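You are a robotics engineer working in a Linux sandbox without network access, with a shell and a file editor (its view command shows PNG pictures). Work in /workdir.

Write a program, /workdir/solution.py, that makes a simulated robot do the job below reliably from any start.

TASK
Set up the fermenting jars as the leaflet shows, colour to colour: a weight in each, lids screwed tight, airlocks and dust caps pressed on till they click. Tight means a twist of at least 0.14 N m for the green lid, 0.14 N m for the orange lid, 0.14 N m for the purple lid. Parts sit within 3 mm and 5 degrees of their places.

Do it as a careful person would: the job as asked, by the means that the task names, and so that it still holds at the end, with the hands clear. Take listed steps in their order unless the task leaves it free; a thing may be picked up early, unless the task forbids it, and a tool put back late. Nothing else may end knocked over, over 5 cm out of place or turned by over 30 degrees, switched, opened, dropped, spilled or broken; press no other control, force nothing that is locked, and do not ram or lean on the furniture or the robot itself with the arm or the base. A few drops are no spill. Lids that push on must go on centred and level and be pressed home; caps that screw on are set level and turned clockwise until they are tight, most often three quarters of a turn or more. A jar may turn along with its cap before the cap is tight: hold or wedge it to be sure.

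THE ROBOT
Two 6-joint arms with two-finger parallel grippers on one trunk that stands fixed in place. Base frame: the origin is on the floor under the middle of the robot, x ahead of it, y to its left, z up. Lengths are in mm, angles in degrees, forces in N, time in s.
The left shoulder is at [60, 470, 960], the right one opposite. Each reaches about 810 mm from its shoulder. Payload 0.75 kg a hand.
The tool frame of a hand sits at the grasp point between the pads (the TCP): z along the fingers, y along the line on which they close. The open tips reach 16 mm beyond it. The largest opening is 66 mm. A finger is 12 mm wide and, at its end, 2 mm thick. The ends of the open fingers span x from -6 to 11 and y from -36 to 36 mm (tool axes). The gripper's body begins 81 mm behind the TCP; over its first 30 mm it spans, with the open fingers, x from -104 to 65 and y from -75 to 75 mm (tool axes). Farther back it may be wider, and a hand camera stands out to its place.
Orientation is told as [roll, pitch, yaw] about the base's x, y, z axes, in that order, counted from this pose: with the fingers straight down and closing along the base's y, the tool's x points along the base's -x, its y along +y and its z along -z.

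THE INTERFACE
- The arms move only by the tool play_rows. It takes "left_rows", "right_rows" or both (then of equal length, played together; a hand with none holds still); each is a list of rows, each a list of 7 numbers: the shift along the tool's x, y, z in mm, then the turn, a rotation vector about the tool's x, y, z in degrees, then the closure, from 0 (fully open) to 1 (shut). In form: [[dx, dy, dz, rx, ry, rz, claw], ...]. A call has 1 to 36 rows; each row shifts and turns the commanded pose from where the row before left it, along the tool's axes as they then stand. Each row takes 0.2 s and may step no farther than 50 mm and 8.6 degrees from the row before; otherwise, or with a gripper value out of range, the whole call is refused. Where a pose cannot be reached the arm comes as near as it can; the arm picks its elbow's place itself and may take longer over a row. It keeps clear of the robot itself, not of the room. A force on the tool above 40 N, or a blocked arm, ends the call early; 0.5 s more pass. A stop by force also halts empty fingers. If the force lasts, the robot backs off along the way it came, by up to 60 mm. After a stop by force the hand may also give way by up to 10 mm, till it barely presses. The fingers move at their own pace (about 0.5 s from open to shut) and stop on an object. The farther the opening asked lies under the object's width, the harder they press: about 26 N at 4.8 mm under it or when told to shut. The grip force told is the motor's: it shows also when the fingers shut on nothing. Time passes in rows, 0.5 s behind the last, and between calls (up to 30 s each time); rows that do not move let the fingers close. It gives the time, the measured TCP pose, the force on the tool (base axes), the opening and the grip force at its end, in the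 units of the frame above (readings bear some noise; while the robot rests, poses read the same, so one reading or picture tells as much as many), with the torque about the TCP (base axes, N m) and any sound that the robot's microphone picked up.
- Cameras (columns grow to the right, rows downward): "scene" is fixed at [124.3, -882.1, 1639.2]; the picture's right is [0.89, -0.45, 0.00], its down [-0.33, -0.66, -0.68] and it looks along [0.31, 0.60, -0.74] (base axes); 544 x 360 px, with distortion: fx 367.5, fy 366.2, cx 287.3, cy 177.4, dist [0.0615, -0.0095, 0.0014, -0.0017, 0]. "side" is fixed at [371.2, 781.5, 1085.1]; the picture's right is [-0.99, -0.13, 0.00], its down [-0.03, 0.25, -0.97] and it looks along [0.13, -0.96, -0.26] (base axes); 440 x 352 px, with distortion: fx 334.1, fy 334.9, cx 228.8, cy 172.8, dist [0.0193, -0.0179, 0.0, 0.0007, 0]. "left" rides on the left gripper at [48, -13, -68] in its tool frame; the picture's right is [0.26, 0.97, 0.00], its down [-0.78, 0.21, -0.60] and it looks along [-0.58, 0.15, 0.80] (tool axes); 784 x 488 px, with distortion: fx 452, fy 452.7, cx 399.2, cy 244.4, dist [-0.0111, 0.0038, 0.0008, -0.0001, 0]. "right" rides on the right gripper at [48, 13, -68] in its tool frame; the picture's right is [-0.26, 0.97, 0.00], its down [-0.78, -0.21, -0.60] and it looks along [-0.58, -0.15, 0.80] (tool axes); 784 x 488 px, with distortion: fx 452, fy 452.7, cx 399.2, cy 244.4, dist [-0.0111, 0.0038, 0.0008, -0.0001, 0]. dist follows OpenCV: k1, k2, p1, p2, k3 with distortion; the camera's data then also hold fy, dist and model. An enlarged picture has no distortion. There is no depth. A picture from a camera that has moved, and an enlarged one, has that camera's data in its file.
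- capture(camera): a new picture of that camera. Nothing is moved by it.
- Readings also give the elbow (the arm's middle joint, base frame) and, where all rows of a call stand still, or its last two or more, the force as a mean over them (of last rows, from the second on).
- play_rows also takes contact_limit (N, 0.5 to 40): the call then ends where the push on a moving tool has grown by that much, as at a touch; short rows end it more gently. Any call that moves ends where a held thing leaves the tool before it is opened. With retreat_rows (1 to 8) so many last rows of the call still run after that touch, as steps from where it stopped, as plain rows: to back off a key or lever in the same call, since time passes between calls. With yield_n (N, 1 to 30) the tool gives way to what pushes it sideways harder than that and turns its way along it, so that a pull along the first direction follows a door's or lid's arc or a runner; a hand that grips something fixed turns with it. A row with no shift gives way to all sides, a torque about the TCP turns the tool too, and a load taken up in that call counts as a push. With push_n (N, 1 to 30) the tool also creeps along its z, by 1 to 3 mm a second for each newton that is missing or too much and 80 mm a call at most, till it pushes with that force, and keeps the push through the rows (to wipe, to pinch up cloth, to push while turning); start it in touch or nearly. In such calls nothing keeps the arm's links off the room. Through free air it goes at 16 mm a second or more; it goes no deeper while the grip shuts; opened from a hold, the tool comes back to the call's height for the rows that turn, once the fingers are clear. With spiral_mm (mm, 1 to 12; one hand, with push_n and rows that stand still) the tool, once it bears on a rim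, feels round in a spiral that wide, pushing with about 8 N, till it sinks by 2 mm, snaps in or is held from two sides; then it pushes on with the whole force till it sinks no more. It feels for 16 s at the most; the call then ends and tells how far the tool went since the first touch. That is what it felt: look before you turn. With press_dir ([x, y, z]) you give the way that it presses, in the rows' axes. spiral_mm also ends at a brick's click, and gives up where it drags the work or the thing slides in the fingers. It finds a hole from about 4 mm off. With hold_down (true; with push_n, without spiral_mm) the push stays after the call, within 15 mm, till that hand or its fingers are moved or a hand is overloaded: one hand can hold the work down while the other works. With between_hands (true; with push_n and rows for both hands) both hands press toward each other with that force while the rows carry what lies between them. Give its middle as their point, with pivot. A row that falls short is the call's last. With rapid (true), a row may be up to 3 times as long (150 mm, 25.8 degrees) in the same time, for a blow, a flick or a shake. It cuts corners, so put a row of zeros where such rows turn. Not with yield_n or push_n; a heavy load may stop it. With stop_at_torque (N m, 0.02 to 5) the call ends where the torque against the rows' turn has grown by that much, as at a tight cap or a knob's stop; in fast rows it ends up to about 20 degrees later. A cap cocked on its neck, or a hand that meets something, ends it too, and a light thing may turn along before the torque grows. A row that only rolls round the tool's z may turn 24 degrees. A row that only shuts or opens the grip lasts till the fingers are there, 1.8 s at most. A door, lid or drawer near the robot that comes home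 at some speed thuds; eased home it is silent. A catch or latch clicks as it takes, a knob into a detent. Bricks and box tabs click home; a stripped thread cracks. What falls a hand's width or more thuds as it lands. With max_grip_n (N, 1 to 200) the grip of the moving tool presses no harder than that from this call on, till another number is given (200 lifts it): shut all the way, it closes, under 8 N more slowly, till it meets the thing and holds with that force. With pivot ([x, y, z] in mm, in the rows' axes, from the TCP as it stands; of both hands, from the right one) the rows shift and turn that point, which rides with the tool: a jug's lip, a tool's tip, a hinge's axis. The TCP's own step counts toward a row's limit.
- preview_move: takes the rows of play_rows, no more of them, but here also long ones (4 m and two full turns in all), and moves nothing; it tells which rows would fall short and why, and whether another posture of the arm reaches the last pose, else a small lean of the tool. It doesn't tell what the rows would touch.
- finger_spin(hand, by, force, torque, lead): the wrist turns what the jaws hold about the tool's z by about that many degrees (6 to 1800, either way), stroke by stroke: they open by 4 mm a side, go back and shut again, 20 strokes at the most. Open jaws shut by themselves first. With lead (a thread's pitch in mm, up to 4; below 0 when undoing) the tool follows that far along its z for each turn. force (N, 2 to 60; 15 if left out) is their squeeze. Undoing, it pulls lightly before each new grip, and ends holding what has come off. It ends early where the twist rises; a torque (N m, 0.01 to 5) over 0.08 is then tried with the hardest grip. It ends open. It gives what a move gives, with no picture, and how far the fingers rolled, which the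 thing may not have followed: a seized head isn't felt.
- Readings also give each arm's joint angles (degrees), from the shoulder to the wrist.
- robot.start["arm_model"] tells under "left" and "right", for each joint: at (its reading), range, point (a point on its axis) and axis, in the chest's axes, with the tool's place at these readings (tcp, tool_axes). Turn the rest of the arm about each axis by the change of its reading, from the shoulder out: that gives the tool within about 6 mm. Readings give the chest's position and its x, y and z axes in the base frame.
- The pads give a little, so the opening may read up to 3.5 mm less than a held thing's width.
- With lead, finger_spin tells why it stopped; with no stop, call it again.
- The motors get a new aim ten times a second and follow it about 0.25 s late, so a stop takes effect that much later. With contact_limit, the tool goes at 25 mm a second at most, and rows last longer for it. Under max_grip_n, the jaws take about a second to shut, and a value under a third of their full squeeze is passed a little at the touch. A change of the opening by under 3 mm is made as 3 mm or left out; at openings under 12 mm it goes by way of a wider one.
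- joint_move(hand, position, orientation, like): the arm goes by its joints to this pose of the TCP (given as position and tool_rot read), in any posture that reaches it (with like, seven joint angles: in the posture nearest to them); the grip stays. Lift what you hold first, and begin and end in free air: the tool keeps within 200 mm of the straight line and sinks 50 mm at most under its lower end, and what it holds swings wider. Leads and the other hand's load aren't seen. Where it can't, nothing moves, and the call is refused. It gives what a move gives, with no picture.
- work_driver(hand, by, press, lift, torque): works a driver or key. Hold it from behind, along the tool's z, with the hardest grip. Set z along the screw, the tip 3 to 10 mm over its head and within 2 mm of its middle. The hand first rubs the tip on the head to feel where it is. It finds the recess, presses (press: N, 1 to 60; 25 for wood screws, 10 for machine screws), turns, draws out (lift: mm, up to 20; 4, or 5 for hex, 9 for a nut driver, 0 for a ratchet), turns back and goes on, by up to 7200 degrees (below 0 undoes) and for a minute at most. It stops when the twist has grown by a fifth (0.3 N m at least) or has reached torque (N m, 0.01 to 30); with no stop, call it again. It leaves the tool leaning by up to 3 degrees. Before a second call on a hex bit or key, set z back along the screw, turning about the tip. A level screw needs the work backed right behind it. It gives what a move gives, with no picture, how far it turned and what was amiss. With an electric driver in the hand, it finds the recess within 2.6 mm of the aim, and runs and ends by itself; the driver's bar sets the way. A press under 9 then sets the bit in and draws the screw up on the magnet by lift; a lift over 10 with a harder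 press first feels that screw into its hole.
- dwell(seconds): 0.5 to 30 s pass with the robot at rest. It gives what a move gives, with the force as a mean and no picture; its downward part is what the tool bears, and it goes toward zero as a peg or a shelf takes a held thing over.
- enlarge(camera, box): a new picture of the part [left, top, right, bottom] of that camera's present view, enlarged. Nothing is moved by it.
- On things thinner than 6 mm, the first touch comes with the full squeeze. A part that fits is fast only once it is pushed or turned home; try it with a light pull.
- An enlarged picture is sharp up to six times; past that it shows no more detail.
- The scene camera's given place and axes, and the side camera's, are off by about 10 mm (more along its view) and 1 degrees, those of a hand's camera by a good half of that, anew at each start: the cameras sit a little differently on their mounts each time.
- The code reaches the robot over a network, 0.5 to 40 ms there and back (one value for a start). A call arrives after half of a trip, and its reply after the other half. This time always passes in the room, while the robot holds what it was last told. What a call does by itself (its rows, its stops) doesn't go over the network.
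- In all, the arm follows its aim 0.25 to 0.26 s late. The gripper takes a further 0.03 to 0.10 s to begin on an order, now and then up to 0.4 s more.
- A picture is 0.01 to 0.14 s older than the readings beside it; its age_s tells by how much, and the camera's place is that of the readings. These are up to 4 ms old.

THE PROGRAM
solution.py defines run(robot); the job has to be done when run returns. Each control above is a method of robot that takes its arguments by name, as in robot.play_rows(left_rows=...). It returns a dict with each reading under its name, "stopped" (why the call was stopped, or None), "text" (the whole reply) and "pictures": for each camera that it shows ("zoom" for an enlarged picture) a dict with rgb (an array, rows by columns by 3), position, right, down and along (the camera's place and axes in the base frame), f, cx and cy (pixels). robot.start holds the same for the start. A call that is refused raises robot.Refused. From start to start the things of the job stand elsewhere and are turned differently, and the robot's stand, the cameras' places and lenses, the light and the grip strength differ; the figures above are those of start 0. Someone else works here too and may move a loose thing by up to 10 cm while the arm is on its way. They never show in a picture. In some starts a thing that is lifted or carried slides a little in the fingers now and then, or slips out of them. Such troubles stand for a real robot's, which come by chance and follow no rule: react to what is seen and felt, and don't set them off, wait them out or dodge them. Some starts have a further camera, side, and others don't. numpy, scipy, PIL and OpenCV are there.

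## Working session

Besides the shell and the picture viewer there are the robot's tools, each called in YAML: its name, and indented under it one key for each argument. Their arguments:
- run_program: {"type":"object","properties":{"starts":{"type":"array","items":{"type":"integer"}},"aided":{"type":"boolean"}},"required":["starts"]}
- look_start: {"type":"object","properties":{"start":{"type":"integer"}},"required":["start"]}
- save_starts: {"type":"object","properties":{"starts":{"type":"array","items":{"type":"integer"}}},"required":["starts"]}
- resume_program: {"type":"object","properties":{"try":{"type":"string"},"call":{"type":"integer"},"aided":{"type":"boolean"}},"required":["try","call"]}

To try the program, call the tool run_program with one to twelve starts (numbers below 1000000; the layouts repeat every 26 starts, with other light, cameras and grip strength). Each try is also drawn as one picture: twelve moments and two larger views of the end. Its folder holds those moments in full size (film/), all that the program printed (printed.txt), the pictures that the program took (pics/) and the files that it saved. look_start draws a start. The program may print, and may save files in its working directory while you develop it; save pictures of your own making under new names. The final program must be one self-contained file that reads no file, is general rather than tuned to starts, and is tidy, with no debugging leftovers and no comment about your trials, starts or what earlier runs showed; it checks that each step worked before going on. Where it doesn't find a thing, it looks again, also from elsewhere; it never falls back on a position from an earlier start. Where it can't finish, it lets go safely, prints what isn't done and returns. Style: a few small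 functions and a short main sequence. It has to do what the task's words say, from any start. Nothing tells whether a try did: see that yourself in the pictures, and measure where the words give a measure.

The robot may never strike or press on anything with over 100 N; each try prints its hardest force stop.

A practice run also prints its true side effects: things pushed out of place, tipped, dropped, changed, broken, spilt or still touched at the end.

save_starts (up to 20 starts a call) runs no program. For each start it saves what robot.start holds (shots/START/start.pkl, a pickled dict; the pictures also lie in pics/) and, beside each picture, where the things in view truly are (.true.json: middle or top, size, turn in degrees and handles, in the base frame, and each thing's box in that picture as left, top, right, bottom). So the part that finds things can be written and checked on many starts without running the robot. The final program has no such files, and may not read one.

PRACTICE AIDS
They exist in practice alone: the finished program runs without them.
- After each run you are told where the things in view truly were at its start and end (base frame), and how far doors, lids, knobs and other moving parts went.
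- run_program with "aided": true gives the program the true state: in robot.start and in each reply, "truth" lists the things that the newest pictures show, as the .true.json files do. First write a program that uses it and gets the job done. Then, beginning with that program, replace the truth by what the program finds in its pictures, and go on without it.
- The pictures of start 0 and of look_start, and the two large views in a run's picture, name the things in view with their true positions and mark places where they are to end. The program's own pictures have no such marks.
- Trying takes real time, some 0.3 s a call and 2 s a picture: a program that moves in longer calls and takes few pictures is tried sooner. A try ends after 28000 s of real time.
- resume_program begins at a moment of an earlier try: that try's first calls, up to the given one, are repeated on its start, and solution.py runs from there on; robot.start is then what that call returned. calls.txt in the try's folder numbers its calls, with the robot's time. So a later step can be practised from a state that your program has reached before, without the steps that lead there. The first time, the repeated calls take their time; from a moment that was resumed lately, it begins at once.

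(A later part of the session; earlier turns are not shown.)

```bash
cd /workdir && cat src/e_bench.py src/f_steps.py src/g_main.py
```

```text
# ---------------------------------------------------------------- getting about and looking

def box(*ranges):
    """Points on the faces of a box."""
    points = np.array(list(product(*(np.linspace(low, high, int((high - low) / 15) + 2) for low, high in ranges))))
    return points[((points == points.min(0)) | (points == points.max(0))).any(1)]


HAND = np.vstack([box((-27, 29), (-62, 62), (-80, -55)), box((-20, 20), (-75, 75), (-110, -80)),
                  box((-106, -50), (-30, 30), (-150, -102)), box((25, 68), (-30, 30), (-92, -60)),
                  box((-35, 35), (-35, 35), (-170, -110))])
TABLE_TOP = Block(frame(), (2000, 2000), 0, TABLE)
SURROUNDINGS = [Block(frame([950, 350, 0]), (200, 500), 0, 950), Block(frame([550, 620, 0]), (300, 200), 0, 900)]
HOMES = {"left": frame([300, 330, 1020], attitude(-30, 0)), "right": frame([330, -450, 1000], attitude(5, 0))}
SURVEY = {"right": [(523, -376, 1000, -49, -20), (574, -416, 1000, 68, 0), (315, -447, 920, 66, -10),
                    (547, -325, 960, 12, -10), (513, -353, 1000, 68, -20), (355, -291, 960, 55, -20),
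                    (417, -93, 960, 41, 10), (375, -62, 960, 16, 0)],
          "left": [(338, 124, 1000, -46, -20), (397, 89, 960, -101, -20), (488, 103, 960, -112, 20),
                   (473, 116, 960, -74, 20), (490, 210, 960, -57, -10), (431, 187, 960, -3, -10),
                   (445, 155, 1000, 20, -20), (424, 183, 960, 30, 0)]}   # TCP, azimuth and tilt
IN_VIEW = np.array([(0, 0, 80), (-25, 0, 130), (-55, 0, 190), (-90, 0, 260)])   # in the tool frame, near to far


def clearance(poses, opening, blocks, held=None):
    """How near a hand at these poses comes to the blocks, and its body to the table."""
    finger = np.linspace(FINGER[:-1], FINGER[1:], 3).reshape(-1, 3) + (0, opening / 2, 0)
    parts = [HAND, finger, finger * (1, -1, 1)]
    if held:
        half = HOLDER_HALF if held.kind is HOLDER else [0.9 * held.kind.radius] * 2
        parts.append(apply(held.local, box((-half[0], half[0]), (-half[1], half[1]), (0, 0))))
    points = np.array([apply(pose, np.vstack(parts)) for pose in poses])
    lowest_body, points = points[:, :len(HAND), 2].min(), points.reshape(-1, 3)
    gaps = [block.distance(points[points[:, 2] < block.top + 25]).min(initial=25) for block in blocks]
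    return min([lowest_body - TABLE, *gaps])


class Bench:
    """The two arms, and what is known of the things on the table."""

    def __init__(self, robot):
        self.arms = [Arm(robot, side) for side in ("left", "right")]
        self.busy, self.fixtures = None, list(SURROUNDINGS)
        self.holder, self.holder_place, self.parts = Thing(HOLDER, "orange"), None, []
        made = {(HOLDER, colour): self.holder for colour in COLOURS}
        for kind in (JAR, WEIGHT, LID, AIRLOCK, CAP):
            for colour in COLOURS[::-1] if kind.side == "left" else COLOURS:   # the arm's farthest well first
                made[kind, colour] = Thing(kind, "white" if kind is WEIGHT else colour, target=made[kind.base, colour])
                self.parts.append(made[kind, colour])

    @property
    def known(self):
        return [thing for thing in [self.holder, *self.parts] if thing.local is not None]

    def arms_for(self, kind):
        return sorted(self.arms, key=lambda arm: arm.side != kind.side)

    def blocks(self, *but):
        return self.fixtures + [footprint(thing) for thing in self.known if thing not in but]

    def go(self, arm, goal):
        """Moves to the joint angles goal, rising as far as it takes to pass over everything."""
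        if self.busy is not arm:
            self.withdraw()
        self.busy, blocks = arm, self.blocks(arm.held) + [TABLE_TOP]
        for height in np.arange(min(arm.pose[2, 3], arm.tool(goal)[2, 3]), 1120, 25):
            up, down = arm.ascent(arm.q, height), arm.ascent(goal, height)
            if up and down:
                across = swing(up[-1], down[-1])
                room = [clearance(map(arm.tool, path), arm.gap, blocks, arm.held) for path in (across, up + down)]
                if room[0] > 20 and room[1] > min(2, clearance([arm.pose], arm.gap, blocks, arm.held) - 1):
                    return arm.follow(up[1:] + across + down[-2::-1], rest=3)
        raise Trouble(f"the {arm.side} arm finds no free way")

    def withdraw(self):
        if self.busy:
            self.go(self.busy, self.busy.joints(HOMES[self.busy.side]))
        self.busy = None

    def look(self, arm, q):
        if np.abs(q - arm.q).max() > 1.5:
            self.go(arm, q)
        return View(arm)

    def survey(self):
        for arm in self.arms:
            arm.jump(arm.joints(HOMES[arm.side]))
        views = [self.look(arm, arm.joints(frame(row[:3], attitude(*row[3:]))))
                 for arm in self.arms[::-1] for row in SURVEY[arm.side]]
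        things = sorted([self.holder, *self.parts], key=lambda thing: thing.kind is WEIGHT)
        calibrate(self.arms, things, views)
        for thing in things:
            if thing.local is None:
                self.search(thing, np.mean([other.at for other in self.known if other.kind is thing.kind] or [(550, -100, 0)], 0))
        rack = [thing.at for thing in things if thing.kind is AIRLOCK]
        along = rack[2] - rack[1]
        self.fixtures.append(Block(upright(np.mean(rack, 0), np.degrees(np.arctan2(along[1], along[0]))), (98, 22), 0, TABLE + 21))

    def vantages(self, arm, point, attitudes, spots=IN_VIEW):
        """Free joint angles from which the point is in view: a list, near to far, for each attitude."""
        others = [attitude(arm.bearing(point) + turn, tilt) for turn in (0, -40, 40, -80, 80) for tilt in (15, 0, 30)]
        for axes in [*attitudes, *others]:
            angles = (arm.joints(frame(point - axes @ spot, axes)) for spot in spots)
            yield (q for q in angles if q is not None and clearance([arm.tool(q)], WIDEST, self.blocks()) > 8)

    def measure(self, view, thing, sigma=STANDING):
        """Corrects the thing's place from a picture; tells whether it is there."""
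        match = view.fit(thing, thing.pose, sigma, self.known)
        if match.quality > GOOD:
            thing.put(upright(match.pose[:3, 3], yaw_of(match.pose)), thing.on)
        return match.quality > GOOD

    def locate(self, arm, thing, *attitudes, sigma=STANDING):
        """Measures the thing's place from close by, if it can be with one of these attitudes of the hand."""
        shows = lambda q: Camera(arm, q, WIDEST).visible(thing, thing.pose, self.known)[1] > enough(thing) + 0.15
        places = (next(filter(shows, row), None) for row in self.vantages(arm, thing.at + UP * thing.kind.paint_z, attitudes))
        for q in islice((q for q in places if q is not None), 3):
            view = self.look(arm, q)
            if self.measure(view, thing, sigma) or (thing.on is None and find(thing, [view], self.known)):
                return
        if thing.on is not None:
            raise Trouble(f"the {thing} can't be seen in its place")
        self.search(thing, thing.at)

    def search(self, thing, start):
        """Looks over the table for a thing, from the point start outward."""
        grid = [np.array([x, y, TABLE]) for x, y in product((380, 540, 700), range(-500, 341, 140))]
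        for point in [np.r_[start[:2], TABLE], *sorted(grid, key=lambda point: norm((point - start)[:2]))]:
            arm = self.arms[int(point[1] < 0)]
            for q in islice((q for row in self.vantages(arm, point, [], IN_VIEW[:1:-1]) for q in row), 1):
                if find(thing, [self.look(arm, q)], self.known):
                    return
        raise Trouble(f"the {thing} is nowhere to be seen")


# ---------------------------------------------------------------- planning

WORK_PLACE = upright([368, -80, TABLE], -90)   # of the holder: both arms reach all its wells there
PAD = np.array([0, 0, 10.0])                   # the middle of the pads in the tool frame
ANY_TILT = (0, 15, 30, 40)
AMPLE = 11                                     # spare room beyond which more is no better
HOLDER_HOLDS = [((0, -39.3, 0), 180, 16), ((47.5, 0, 0), 90, 33), ((-47.5, 0, 0), 90, 33)]   # place, azimuth, width


@dataclass
class Way:
    """How a thing gets somewhere: the arm, its poses for taking it and for setting it, and a score."""
    arm: Arm
    take: np.ndarray
    put: np.ndarray
    score: float = 0.0


def hand_on(kind, foot, azimuth, tilt):
    """The tool pose for holding a thing; an airlock that is barely in reach is held higher up."""
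    axes, height = attitude(azimuth, tilt), kind.grip_z + (kind is AIRLOCK) * max(0, tilt - 40)
    return frame(foot + UP * height - axes @ PAD, axes)


def spare_room(arm, pose, opening, blocks):
    """What a hand that comes down to this pose has to spare, to the blocks and to a straight wrist."""
    q = arm.joints(pose)
    if q is None or arm.joints(raised(pose, 45), reach=599) is None:
        return -np.inf
    return min(clearance([pose], opening, blocks) - 5, q[4] - 11, AMPLE)


def best_hold(arm, kind, foot, tilt, blocks):
    """The score and the pose of the roomiest hold on a thing that stands at foot."""
    best = (-np.inf, None)
    for turn in sorted(range(-60, 61, 10) if tilt > 15 else range(-160, 161, 20), key=abs):
        if AMPLE - abs(turn) / 30 > best[0]:
            pose = hand_on(kind, foot, arm.bearing(foot) + turn, tilt)
            room = spare_room(arm, pose, kind.opening, blocks)
            if room > 0 and room - abs(turn) / 30 > best[0]:
                best = (room - abs(turn) / 30, pose)
    return best


def plan(bench, part, goal, tilts, onto=None):
    """The best way to bring the part's foot to the goal, or None."""
    ends = (part.at, bench.blocks(part)), (goal, bench.blocks(part, onto))
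    for arm in bench.arms_for(part.kind):
        best = Way(arm, None, None, -np.inf)
        for rank, tilt in enumerate(tilts):
            if AMPLE - rank > best.score:
                (first, take), (second, put) = (best_hold(arm, part.kind, foot, tilt, blocks) for foot, blocks in ends)
                best = max(best, Way(arm, take, put, min(first, second) - rank), key=lambda way: way.score)
        if best.take is not None:
            return best
    return None


def plan_fitting(bench, part):
    return plan(bench, part, part.seat, part.kind.tilts, part.target)


def usable(bench, part, foot):
    """Whether a part at foot leaves the work place free and can be taken in its turn, with the jars standing there."""
    kind = part.kind
    holder = Block(WORK_PLACE, HOLDER_HALF, 0, TABLE + HOLDER.height)
    jars = Block(WORK_PLACE, (WELL_PITCH, 0), JAR.radius, max(kind.home_z + kind.height, JAR.home_z + JAR.height))
    blocks = bench.fixtures + [holder, jars] + [footprint(other) for other in bench.parts if other.kind.home_z > kind.home_z]
    return holder.distance(foot) > kind.radius + 12 and any(
        best_hold(arm, kind, foot, tilt, blocks)[0] > 3 and best_hold(arm, kind, part.seat_at(WORK_PLACE), tilt, [])[0] > 3
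        for arm in bench.arms_for(kind) for tilt in kind.tilts)


def plan_parking(bench, part):
    """A way to the nearest free spot from which the part can be fitted, or None."""
    spots = np.array([(x, y, TABLE) for x, y in product(range(300, 621, 20), range(-510, 331, 20))])
    spots = spots[np.min([block.distance(spots) for block in bench.blocks(part)], 0) > part.kind.radius + 25]
    ways = (plan(bench, part, spot, ANY_TILT)
            for spot in sorted(spots, key=lambda spot: norm(spot - part.at)) if usable(bench, part, spot))
    return next(filter(None, islice(ways, 20)), None)


def plan_bringing(bench, holder):
    """A way to carry the holder by the wood around its middle well."""
    for (point, azimuth, width), arm, tilt in product(HOLDER_HOLDS, bench.arms_for(HOLDER), HOLDER.tilts):
        hold = hand_on(HOLDER, np.array(point), azimuth, tilt)
        ends = [place @ hold for place in (holder.pose, WORK_PLACE)]
        if all(spare_room(arm, pose, width + 18, bench.blocks(holder)) > 3 for pose in ends):
            HOLDER.width, HOLDER.opening = width, width + 18
            return Way(arm, *ends)
    return None


# ---------------------------------------------------------------- handling

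IN_HAND = np.array([4, 0.5, 5, 1, 6, 1e-3])
SEATED = np.array([5, 5, 3, 1, 1, 1e-3])
TIGHT = 0.28   # N m as read: the twist asked for, the wrist's friction and a margin


def gripped(arm):
    return abs(arm.gap - arm.held.kind.width) < 4.5


def check_grip(arm):
    if not gripped(arm):
        raise Trouble(f"the {arm.held} isn't in the fingers")


def grasp(bench, arm, thing, pose, roll=None):
    """Comes down on a thing and closes the fingers on it."""
    over = raised(pose, thing.kind.height - thing.kind.grip_z + 18)
    arm.grip(thing.kind.opening)
    bench.go(arm, arm.joints(over, roll, reach=603))
    arm.settle(over, within=1.5)
    arm.move(pose, step=8)
    arm.settle(pose, within=2)
    arm.grip(0)
    arm.held, arm.took, thing.origin = thing, pose, replace(thing)
    check_grip(arm)
    across = arm.pose[:3, 1]
    centred = upright(thing.at + across * (across @ (arm.pose[:3, 3] - thing.at)), np.degrees(np.arctan2(-across[0], across[1])))
    thing.put(thing.pose if thing.kind is HOLDER else centred, arm)


def take(bench, thing, planner):
    """Looks where the thing is now, takes it in the way that the planner gives, and lifts it."""
    for _ in range(4):
        way, before = planner(bench, thing), thing.pose
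        if way is None:
            raise Trouble(f"there is no way to take the {thing}")
        bench.locate(way.arm, thing, way.take[:3, :3])
        if norm(difference(thing.pose, before)) < 4:
            pose = thing.pose @ inv(before) @ way.take
            grasp(bench, way.arm, thing, pose)
            way.arm.load = thing.kind.weight
            way.arm.move(raised(pose, 40), step=8)
            check_grip(way.arm)
            return way
    raise Trouble(f"the {thing} isn't seen at one place")


def holding(arm, pose, foot):
    """The tool pose, turned about as the given one, at which the held thing stands upright at foot."""
    axes = rot(np.degrees(np.cross((pose @ arm.held.local)[:3, 2], UP))) @ pose[:3, :3]
    return frame(foot - axes @ arm.held.local[:3, 3], axes)


def measure_held(arm):
    """Corrects from a picture how the thing lies in the fingers."""
    check_grip(arm)
    match = View(arm).fit(arm.held, arm.held.pose, IN_HAND, reaches=(12, 8, 5, 3, 2))
    if match.quality > GOOD:
        arm.held.put(match.pose, arm)


def lower(bench, arm, pose, foot, travel):
    """Lowers the held thing into its seat at foot, feeling round if it catches; gives the tool pose for the seat."""
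    thing = arm.held
    bench.go(arm, arm.joints(raised(pose, travel + 15), reach=603))
    for _ in range(3):
        measure_held(arm)
        pose = holding(arm, pose, foot)
        arm.move(raised(pose, travel + 5), step=6)
        arm.settle(raised(pose, travel + 5))
        arm.move(pose, step=4)
        arm.load = 0
        arm.move(pose, force=-2 * UP)
        for angle in range(0, 720, 60):
            if thing.at[2] - foot[2] < max(travel - 4, 4):
                return pose
            arm.move(shifted(raised(pose, travel - 4), rot(UP * angle)[0] * (2 + angle / 240)), force=-2 * UP)
        arm.load = thing.kind.weight
        arm.move(raised(pose, travel + 15), step=8)
    raise Trouble(f"the {thing} doesn't go in")


def press(arm, pose):
    """Presses the held part, harder and harder, till it clicks."""
    for force in (6, 11, 16, 22, 28):
        if "snap" not in arm.heard:
            arm.move(raised(pose, max(0, arm.pose[2, 3] - pose[2, 3] - 3)), force=-force * UP)
    if "snap" not in arm.heard:
        raise Trouble(f"the {arm.held} didn't click")


def release(arm, on):
    """Takes the push off, lets the held thing go where it stands and lifts the hand clear."""
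    thing, arm.load = arm.held, 0
    arm.follow([arm.q])
    arm.grip(thing.kind.opening)
    arm.held = None
    thing.put(upright(thing.at, yaw_of(thing.pose)), on)
    arm.rise(thing.kind.height - thing.kind.grip_z + 25)
    arm.grip(WIDEST)


def screw(bench, lid):
    """Turns the lid clockwise, stroke by stroke, till it is tight; pressing it down keeps the jar from turning."""
    arm = bench.arms[1]
    unwound = lambda foot: np.r_[arm.joints(hand_on(LID, foot, 0, 0), reach=603)[:5], -165]
    for _ in range(4):
        grasp(bench, arm, lid, arm.tool(unwound(lid.at)), unwound(lid.at))
        q, twists = unwound(lid.seat), [0]
        arm.follow([q], force=-20 * UP)
        while q[5] < 160 and min(twists[-2:]) < TIGHT:
            q = q + [0, 0, 0, 0, 0, 30]
            arm.follow([q], force=-20 * UP)
            twists.append(arm.twist)
        release(arm, lid.target)
        if min(twists[-2:]) >= TIGHT:
            return
    raise Trouble(f"the {lid} doesn't get tight")


def shove(arm, start, goal):
    """Pushes along a straight way in short strokes, making up for the arm's give with more force."""
    way, force = difference(goal, start), np.zeros(3)
    for part in np.linspace(0, 1, int(norm(way[:3]) / 12) + 2):
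        pose = nudged(start, way * part)
        arm.move(pose, force=force)
        levers = arm.jacobian(arm.q)[:2]
        force[:2] += 0.6 * np.linalg.solve(levers / STIFFNESS @ levers.T, (pose - arm.pose)[:2, 3] / 1000)
        force *= 25 / max(norm(force), 25)
    arm.follow([arm.q])


# ---------------------------------------------------------------- the steps of the job

def park(bench, part):
    way = take(bench, part, plan_parking)
    lower(bench, way.arm, way.put, np.r_[apply(way.put, PAD)[:2], TABLE], 0)
    release(way.arm, None)


def clear_work_place(bench):
    for part in bench.parts:
        if norm(part.at - WORK_PLACE[:3, 3]) < 320 and not usable(bench, part, part.at):
            park(bench, part)


def bring_holder(bench):
    holder = bench.holder
    arm = take(bench, holder, plan_bringing).arm
    if bench.holder_place is None:
        bench.holder_place = holder.origin.pose
    start, end = (raised(place, 50) for place in (holder.origin.pose, WORK_PLACE))
    detours = [nudged(start, difference(end, start) * part - [0, aside, 0, 0, 0, 0])
               for aside in range(0, 121, 20) for part in (0.5, 0.3, 0.15)]
    routes = [[place @ inv(holder.local) for place in (start, via, end)] for via in detours]
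    swept = lambda route: [nudged(a, difference(b, a) * part) for a, b in zip(route, route[1:]) for part in np.linspace(0, 1, 9)]
    room = lambda route: min(clearance(swept(route), arm.gap, bench.blocks(holder), holder), 15)
    for pose in max(routes, key=room):
        arm.move(pose, step=12)
        check_grip(arm)
    arm.move(WORK_PLACE @ inv(holder.local), step=6)
    release(arm, None)
    bench.locate(arm, holder)


def set_in_place(bench, part):
    if plan_fitting(bench, part) is None:
        park(bench, part)
    way = plan_fitting(bench, part)
    bench.locate(way.arm, part.target, way.put[:3, :3])
    way = take(bench, part, plan_fitting)
    way.arm.heard = ""
    pose = lower(bench, way.arm, way.put, part.seat, part.kind.travel)
    if part.kind in (AIRLOCK, CAP):
        press(way.arm, pose)
    release(way.arm, part.target)


def fit_one(bench, kind):
    """Fits the next part of this kind that can be got at, and checks that it is seated."""
    left = [part for part in bench.parts if part.kind is kind and not part.done]
    part = next((part for part in left if part.on or plan_fitting(bench, part)), left[0])
    if not part.on:
        set_in_place(bench, part)
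    if kind is LID:
        screw(bench, part)
    bench.locate(bench.busy, part, bench.busy.pose[:3, :3], sigma=SEATED)
    if norm(part.at - part.seat) > 3:
        raise Trouble(f"the {part} isn't seated")
    part.done = True


def slide_back(bench):
    """Pushes the holder back to its place with the tips of the open fingers."""
    arm, holder = bench.arms[1], bench.holder
    hands = [frame([0, -HOLDER_HALF[1] - 13, 29], attitude(90, tilt)) for tilt in (45, 50)]
    for _ in range(6):
        bench.locate(arm, holder)
        rest = difference(bench.holder_place, holder.pose)
        if rest[0] < 15:
            break
        stage = rest * min(1, 90 / rest[0])
        start, goal, hand = next((holder.pose @ hand, goal, hand) for turn in (1, 0.5, 0, -1) for hand in hands
                                 for goal in [nudged(holder.pose, stage * (1, 1, 0, 0, 0, turn)) @ hand]
                                 if arm.joints(goal) is not None)
        before = shifted(start, -8 * holder.pose[:3, 1])
        bench.go(arm, arm.joints(raised(before, 30), reach=603))
        arm.move(before, step=8)
        shove(arm, start, goal)
        holder.put(upright(np.r_[(arm.pose @ inv(hand))[:2, 3], TABLE], yaw_of(goal @ inv(hand))), None)
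        arm.move(backed(arm.pose, 25), step=12)
    if norm(rest[:2]) > 40 or abs(rest[5]) > 25:
        raise Trouble("the holder is not back in its place")


def recover(bench):
    """Gets the working arm clear and in step again, and puts back what it still holds."""
    arm = bench.busy
    thing, arm.load = arm.held, 0
    if thing and (thing.origin.on or not gripped(arm)):
        arm.held = None
        arm.grip(thing.kind.opening)
        fallen = upright([*thing.at[:2], thing.kind.rest_z], yaw_of(thing.pose))
        thing.put(thing.origin.pose if thing.origin.on else fallen, thing.origin.on)
    arm.rise(60)
    arm.jump(arm.q)
    if arm.held:
        lower(bench, arm, arm.took, thing.origin.at, 15)
        release(arm, None)
    arm.grip(WIDEST)


def attempt(bench, step, *arguments):
    """Does a step, starting it afresh a few times if it goes wrong."""
    for tries_left in (3, 2, 1, 0):
        try:
            return step(bench, *arguments)
        except Trouble as trouble:
            print(f"{step.__name__}: {trouble}")
            recover(bench)
            if not tries_left:
                raise


def run(robot):
    bench = Bench(robot)
    try:
        attempt(bench, Bench.survey)
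        attempt(bench, clear_work_place)
        attempt(bench, bring_holder)
        for part in bench.parts:
            attempt(bench, fit_one, part.kind)
        attempt(bench, slide_back)
    except Trouble:
        print("Not done:", ", ".join([str(part) for part in bench.parts if not part.done] + ["holder back in its place"]))
    bench.withdraw()
```

```bash
cd /workdir && cat src/rec.py tools/offl.py tools/rec.py; ls runs; ls runs/020_start12 | head -30
```

```text
# ---- development recorder (not part of the final program)
import pickle as _pk, os as _os, time as _time, traceback as _tb
np.set_printoptions(precision=1, suppress=True, linewidth=220)
T0 = _time.time()
def say(*a):
    with open('log.txt', 'a') as f: f.write(' '.join(map(str, a)) + '\n')
class Recorder:
    def __init__(s, robot, n=0):
        s.robot, s.start, s.Refused, s.n, s.truth, s.time = robot, robot.start, robot.Refused, n, {}, 0
        _os.makedirs('rec', exist_ok=True); s.keep('start', {}, robot.start)
    def keep(s, name, k, r):
        s.last = r; s.time = r.get('time', s.time); pics = {c: {a: b for a, b in p.items() if a != 'rgb'} for c, p in (r.get('pictures') or {}).items()}
        if name in ('capture', 'start'):
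            for c, p in (r.get('pictures') or {}).items(): pics[c]['png'] = cv2.imencode('.png', p['rgb'], [16, 1])[1]
        else: pics = {}
        _pk.dump(dict(name=name, args=k, reply={**r, 'pictures': pics}, state=state(B[0]) if B and name == 'capture' else None), open(f'rec/{s.n:04d}.pkl', 'wb')); s.n += 1
    def __getattr__(s, name):
        def call(**k):
            r = getattr(s.robot, name)(**k); s.keep(name, k, r); return r
        return call
MOVES = []; B = []; G = [np.eye(4)]
def state(b):
    al = [b.holder] + b.parts + b.arms; ix = lambda o: None if o is None else next(i for i, a in enumerate(al) if a is o)
    return dict(things=[(t.local, ix(t.on), t.done) for t in al[:16]], busy=ix(b.busy), place=b.holder_place, fix=[(f.pose, f.half, f.radius, f.top) for f in b.fixtures], G=G[0],
                arms=[dict({k: v for k, v in vars(a).items() if k not in ('robot', 'held', 'optics')}, held=ix(a.held)) for a in b.arms])
def restore(b, d):
    al = [b.holder] + b.parts + b.arms; ob = lambda i: None if i is None else al[i]
    for t, (l, on, done) in zip(al, d['things']): t.local, t.on, t.done = l, ob(on), done
    for a, v in zip(b.arms, d['arms']): vars(a).update(v); a.held = ob(v['held'])
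    b.busy, b.holder_place, b.fixtures, G[0] = ob(d['busy']), d['place'], [Block(*f) for f in d['fix']], d['G']
def true_of(thing, r):
    food = {'green': 'cabbage', 'orange': 'carrot', 'purple': 'beetroot'}
    name = {HOLDER: 'jar holder', WEIGHT: 'pickle weight', JAR: f'{food.get(thing.colour)} jar'}.get(thing.kind, str(thing))
    c = [t for t in r.get('truth') or [] if t['name'] == name]
    if not c: return None
    t = min(c, key=lambda t: norm(np.array(t['centre']) - thing.at)); return np.array(t['centre'], float), t
def vs_truth(thing, r):
    t = true_of(thing, r)
    if t is None: return ''
    return f"ERR{apply(G[0] @ thing.pose, UP * thing.kind.height / 2) - t[0]} tilt{t[1]['tilt']}" + (f" yaw{yaw_of(G[0] @ thing.pose) - t[1]['yaw']:.1f}" if thing.kind is HOLDER else '')
def _logged(method):
    inner = getattr(Arm, method)
    def outer(s, *a, **k):
        q0, n0 = s.q, s.robot.n
        try: return inner(s, *a, **k)
        finally:
          if s.robot.n > n0:
            r = s.robot.last; e = ''
            if method == 'follow':
                F = (a[1:2] or [k.get('force', (0, 0, 0))])[0]
                e = f'e{difference(s.pose, s.tool(a[0][-1]))} n{len(a[0])}' + (f' f{np.array(F)}' if np.any(F) else '')
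                MOVES.append(dict(n=s.robot.n - 1, side=s.side, q0=q0, path=np.array(a[0]), q=s.q, cmd=s.command, load=s.load, force=F, held=s.held is not None))
            extra = [l for l in r['text'].split('\n') if not l.startswith(('left_', 'right_', 'time', 'chest', 'left joints', 'right joints'))]
            say(f"  #{s.robot.n - 1} {s.robot.time:.0f}s {s.side[0]} {method} p{s.pose[:3, 3]}", e, f"F{np.round(r[s.side + '_contact_force']).astype(int)} Mz{s.twist} g{s.gap}", r['stopped'] or '', extra or '')
    setattr(Arm, method, outer)
for _m in ('follow', 'jump', 'grip'): _logged(_m)
LASTFIT = [None]; _fit = View.fit
def _f(s, *a, **k): LASTFIT[0] = _fit(s, *a, **k); return LASTFIT[0]
View.fit = _f
_measure = Bench.measure
def _m2(b, view, thing, *a, **k):
    at = thing.at; ok = _measure(b, view, thing, *a, **k); rb = view.arm.robot
    say(f" #{rb.n - 1} SEE {thing} q{LASTFIT[0].quality:.2f} at{thing.at} d{thing.at - at}", vs_truth(thing, rb.last), '' if ok else 'NOT SEEN'); return ok
Bench.measure = _m2
_mh = measure_held
def measure_held(arm):
    t = arm.held; p = t.pose; _mh(arm); rb = arm.robot
    say(f" #{rb.n - 1} HELD {t} q{LASTFIT[0].quality:.2f} d{difference(LASTFIT[0].pose, p)}", vs_truth(t, rb.last), '| target', vs_truth(t.target, rb.last) if t.target else '')
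_find = find
def find(thing, views, others):
    ok = _find(thing, views, others); say(f" FIND {thing} in {len(views)}:", thing.at if ok else 'no'); return ok
_cal = calibrate
TRUE = {}; _vi = View.__init__
def _vi2(s, arm, rgb=None):
    _vi(s, arm, rgb); s.reply = arm.robot.last
View.__init__ = _vi2
def calibrate(arms, things, views):
    t0 = _time.time(); _cal(arms, things, views); say(f'calibrated in {_time.time() - t0:.0f}s', [a.errors for a in arms])
    r = dict(truth=[t for v in views for t in v.reply.get('truth') or []]); K = [t for t in things if t.local is not None and true_of(t, r)]
    if K:
        P = np.array([t.at[:2] @ (1, 1j) for t in K]); Q = np.array([true_of(t, r)[0][:2] @ (1, 1j) for t in K]); ok = abs(P - Q) < 20; P, Q = P[ok], Q[ok]
        z = np.vdot(P - P.mean(), Q - Q.mean()); z /= abs(z); t = Q.mean() - z * P.mean(); G[0] = upright([t.real, t.imag, 0], np.angle(z, deg=True))
        say('gauge', G[0][:2, 3], round(yaw_of(G[0]), 2), [f"{t.colour[0]}{t.kind.name[0]}:{norm((apply(G[0], t.at) - true_of(t, r)[0])[:2]):.1f}" for t in K])
_attempt = attempt; _print = print
def print(*a): say('!!', *a); _print(*a)
def attempt(bench, step, *a):
    rb = bench.arms[0].robot
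    say(f"== {step.__name__} {a[0].name if a else ''} call {rb.n - 1} t{rb.time:.0f} real{_time.time() - T0:.0f}")
    _pk.dump(state(bench), open(f'rec/state{rb.n - 1:04d}.pkl', 'wb')); _pk.dump(MOVES, open('moves.pkl', 'wb'))
    return _attempt(bench, step, *a)
_init = Bench.__init__
def _init2(b, robot): _init(b, robot); B[:] = [b]
Bench.__init__ = _init2
_run = run
def run(robot):
    try:
        if RESUME is None: return _run(Recorder(robot))
        folder, n = RESUME; start = _pk.load(open(f'/workdir/runs/{folder}/rec/0000.pkl', 'rb'))['reply'] if _os.path.exists(f'/workdir/runs/{folder}/rec/0000.pkl') else None
        for p in start['pictures'].values(): p['rgb'] = cv2.imdecode(p.pop('png'), 1)
        rb = Recorder(robot, n); rb.start = start; bench = Bench(rb); restore(bench, _pk.load(open(f'/workdir/runs/{folder}/rec/state{n:04d}.pkl', 'rb')))
        if bench.holder_place is None:
            attempt(bench, clear_work_place); attempt(bench, bring_holder)
        for part in [p for p in bench.parts if not p.done][:STEPS]: attempt(bench, fit_one, part.kind)
        if all(p.done for p in bench.parts): attempt(bench, slide_back)
        bench.withdraw()
    except Exception:
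        say(_tb.format_exc()); raise
    finally:
        say(f'end real{_time.time() - T0:.0f} cpu{_time.process_time():.0f}'); _pk.dump(MOVES, open('moves.pkl', 'wb'))
import sys,types,time; sys.path.insert(0,'/workdir/tools')
from rec import *
import os
SRC=os.environ.get('SRC','a_geometry b_arm c_things d_vision').split()
exec(compile(''.join(open(f'/workdir/src/{n}.py').read() for n in SRC),'solution','exec'))
np.set_printoptions(precision=2,suppress=True,linewidth=220)
KINDS={'holder':HOLDER,'jar':JAR,'weight':WEIGHT,'lid':LID,'airlock':AIRLOCK,'cap':CAP}
def true_thing(t):
    n=t['name'].split(); col={'cabbage':'green','carrot':'orange','beetroot':'purple','pickle':'white','jar':'wood'}.get(n[0],n[0])
    return Thing(KINDS[n[-1]],col,None,upright([*t['centre'][:2],t['foot_top_z'][0]],t['yaw']))
def replay(run,upto=None):
    n=len(glob.glob(run+'/rec/*.pkl')); rb=types.SimpleNamespace(start=load(run,0)['reply']); arms=[Arm(rb,'left'),Arm(rb,'right')]; views=[]
    for i in range(1,min(n,upto or n)):
        c=load(run,i); r=c['reply']
        if c['name']=='capture':
            rb.capture=lambda camera:r; v=View(arms[c['args']['camera']=='right']); v.truth=[true_thing(t) for t in r.get('truth',[])]; v.n=i; views.append(v)
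        elif 'left_position' in r:
            for a in arms: a.read(r)
    return arms,views
def draw(im,view,thing,pose,others=(),col=(255,0,0)):
    E,_=view.visible(thing,pose,others)
    if len(E):
        for p in view.project(pose,E)[0]: cv2.circle(im,tuple(np.int32(p*16)),18,col,-1,cv2.LINE_AA,4)
import pickle,glob,cv2,numpy as np
def load(run,n):
    d=pickle.load(open(f'{run}/rec/{n:04d}.pkl','rb'))
    for p in d['reply']['pictures'].values(): p['rgb']=cv2.imdecode(p.pop('png'),1)
    return d
def calls(run): return [load(run,n) for n in range(len(glob.glob(run+'/rec/*.pkl')))]
def save(ims,cols=2,scale=1):
    ims=[cv2.resize(i,None,fx=scale,fy=scale,interpolation=cv2.INTER_AREA) if scale!=1 else i for i in ims]
    while len(ims)%cols: ims.append(ims[0]*0)
    cv2.imwrite('/workdir/tmp/s.png',np.vstack([np.hstack(ims[i:i+cols]) for i in range(0,len(ims),cols)])[:,:,::-1])
003_start4
004_start4
005_start4
006_start1
006_start18
006_start4
006_start7
007_start7
008_start18
009_start18
010_start18
011_start18
012_start18
013_start18
014_start18
015_start18
016_start18
017_start0
017_start10
017_start16
017_start2
017_start21
017_start29
017_start38
017_start45
018_start0
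018_start10
018_start14
018_start31
018_start44
018_start59
019_start12
020_start12
calls.txt
film
film.png
log.txt
moves.pkl
pics
printed.txt
rec
solution.py
```

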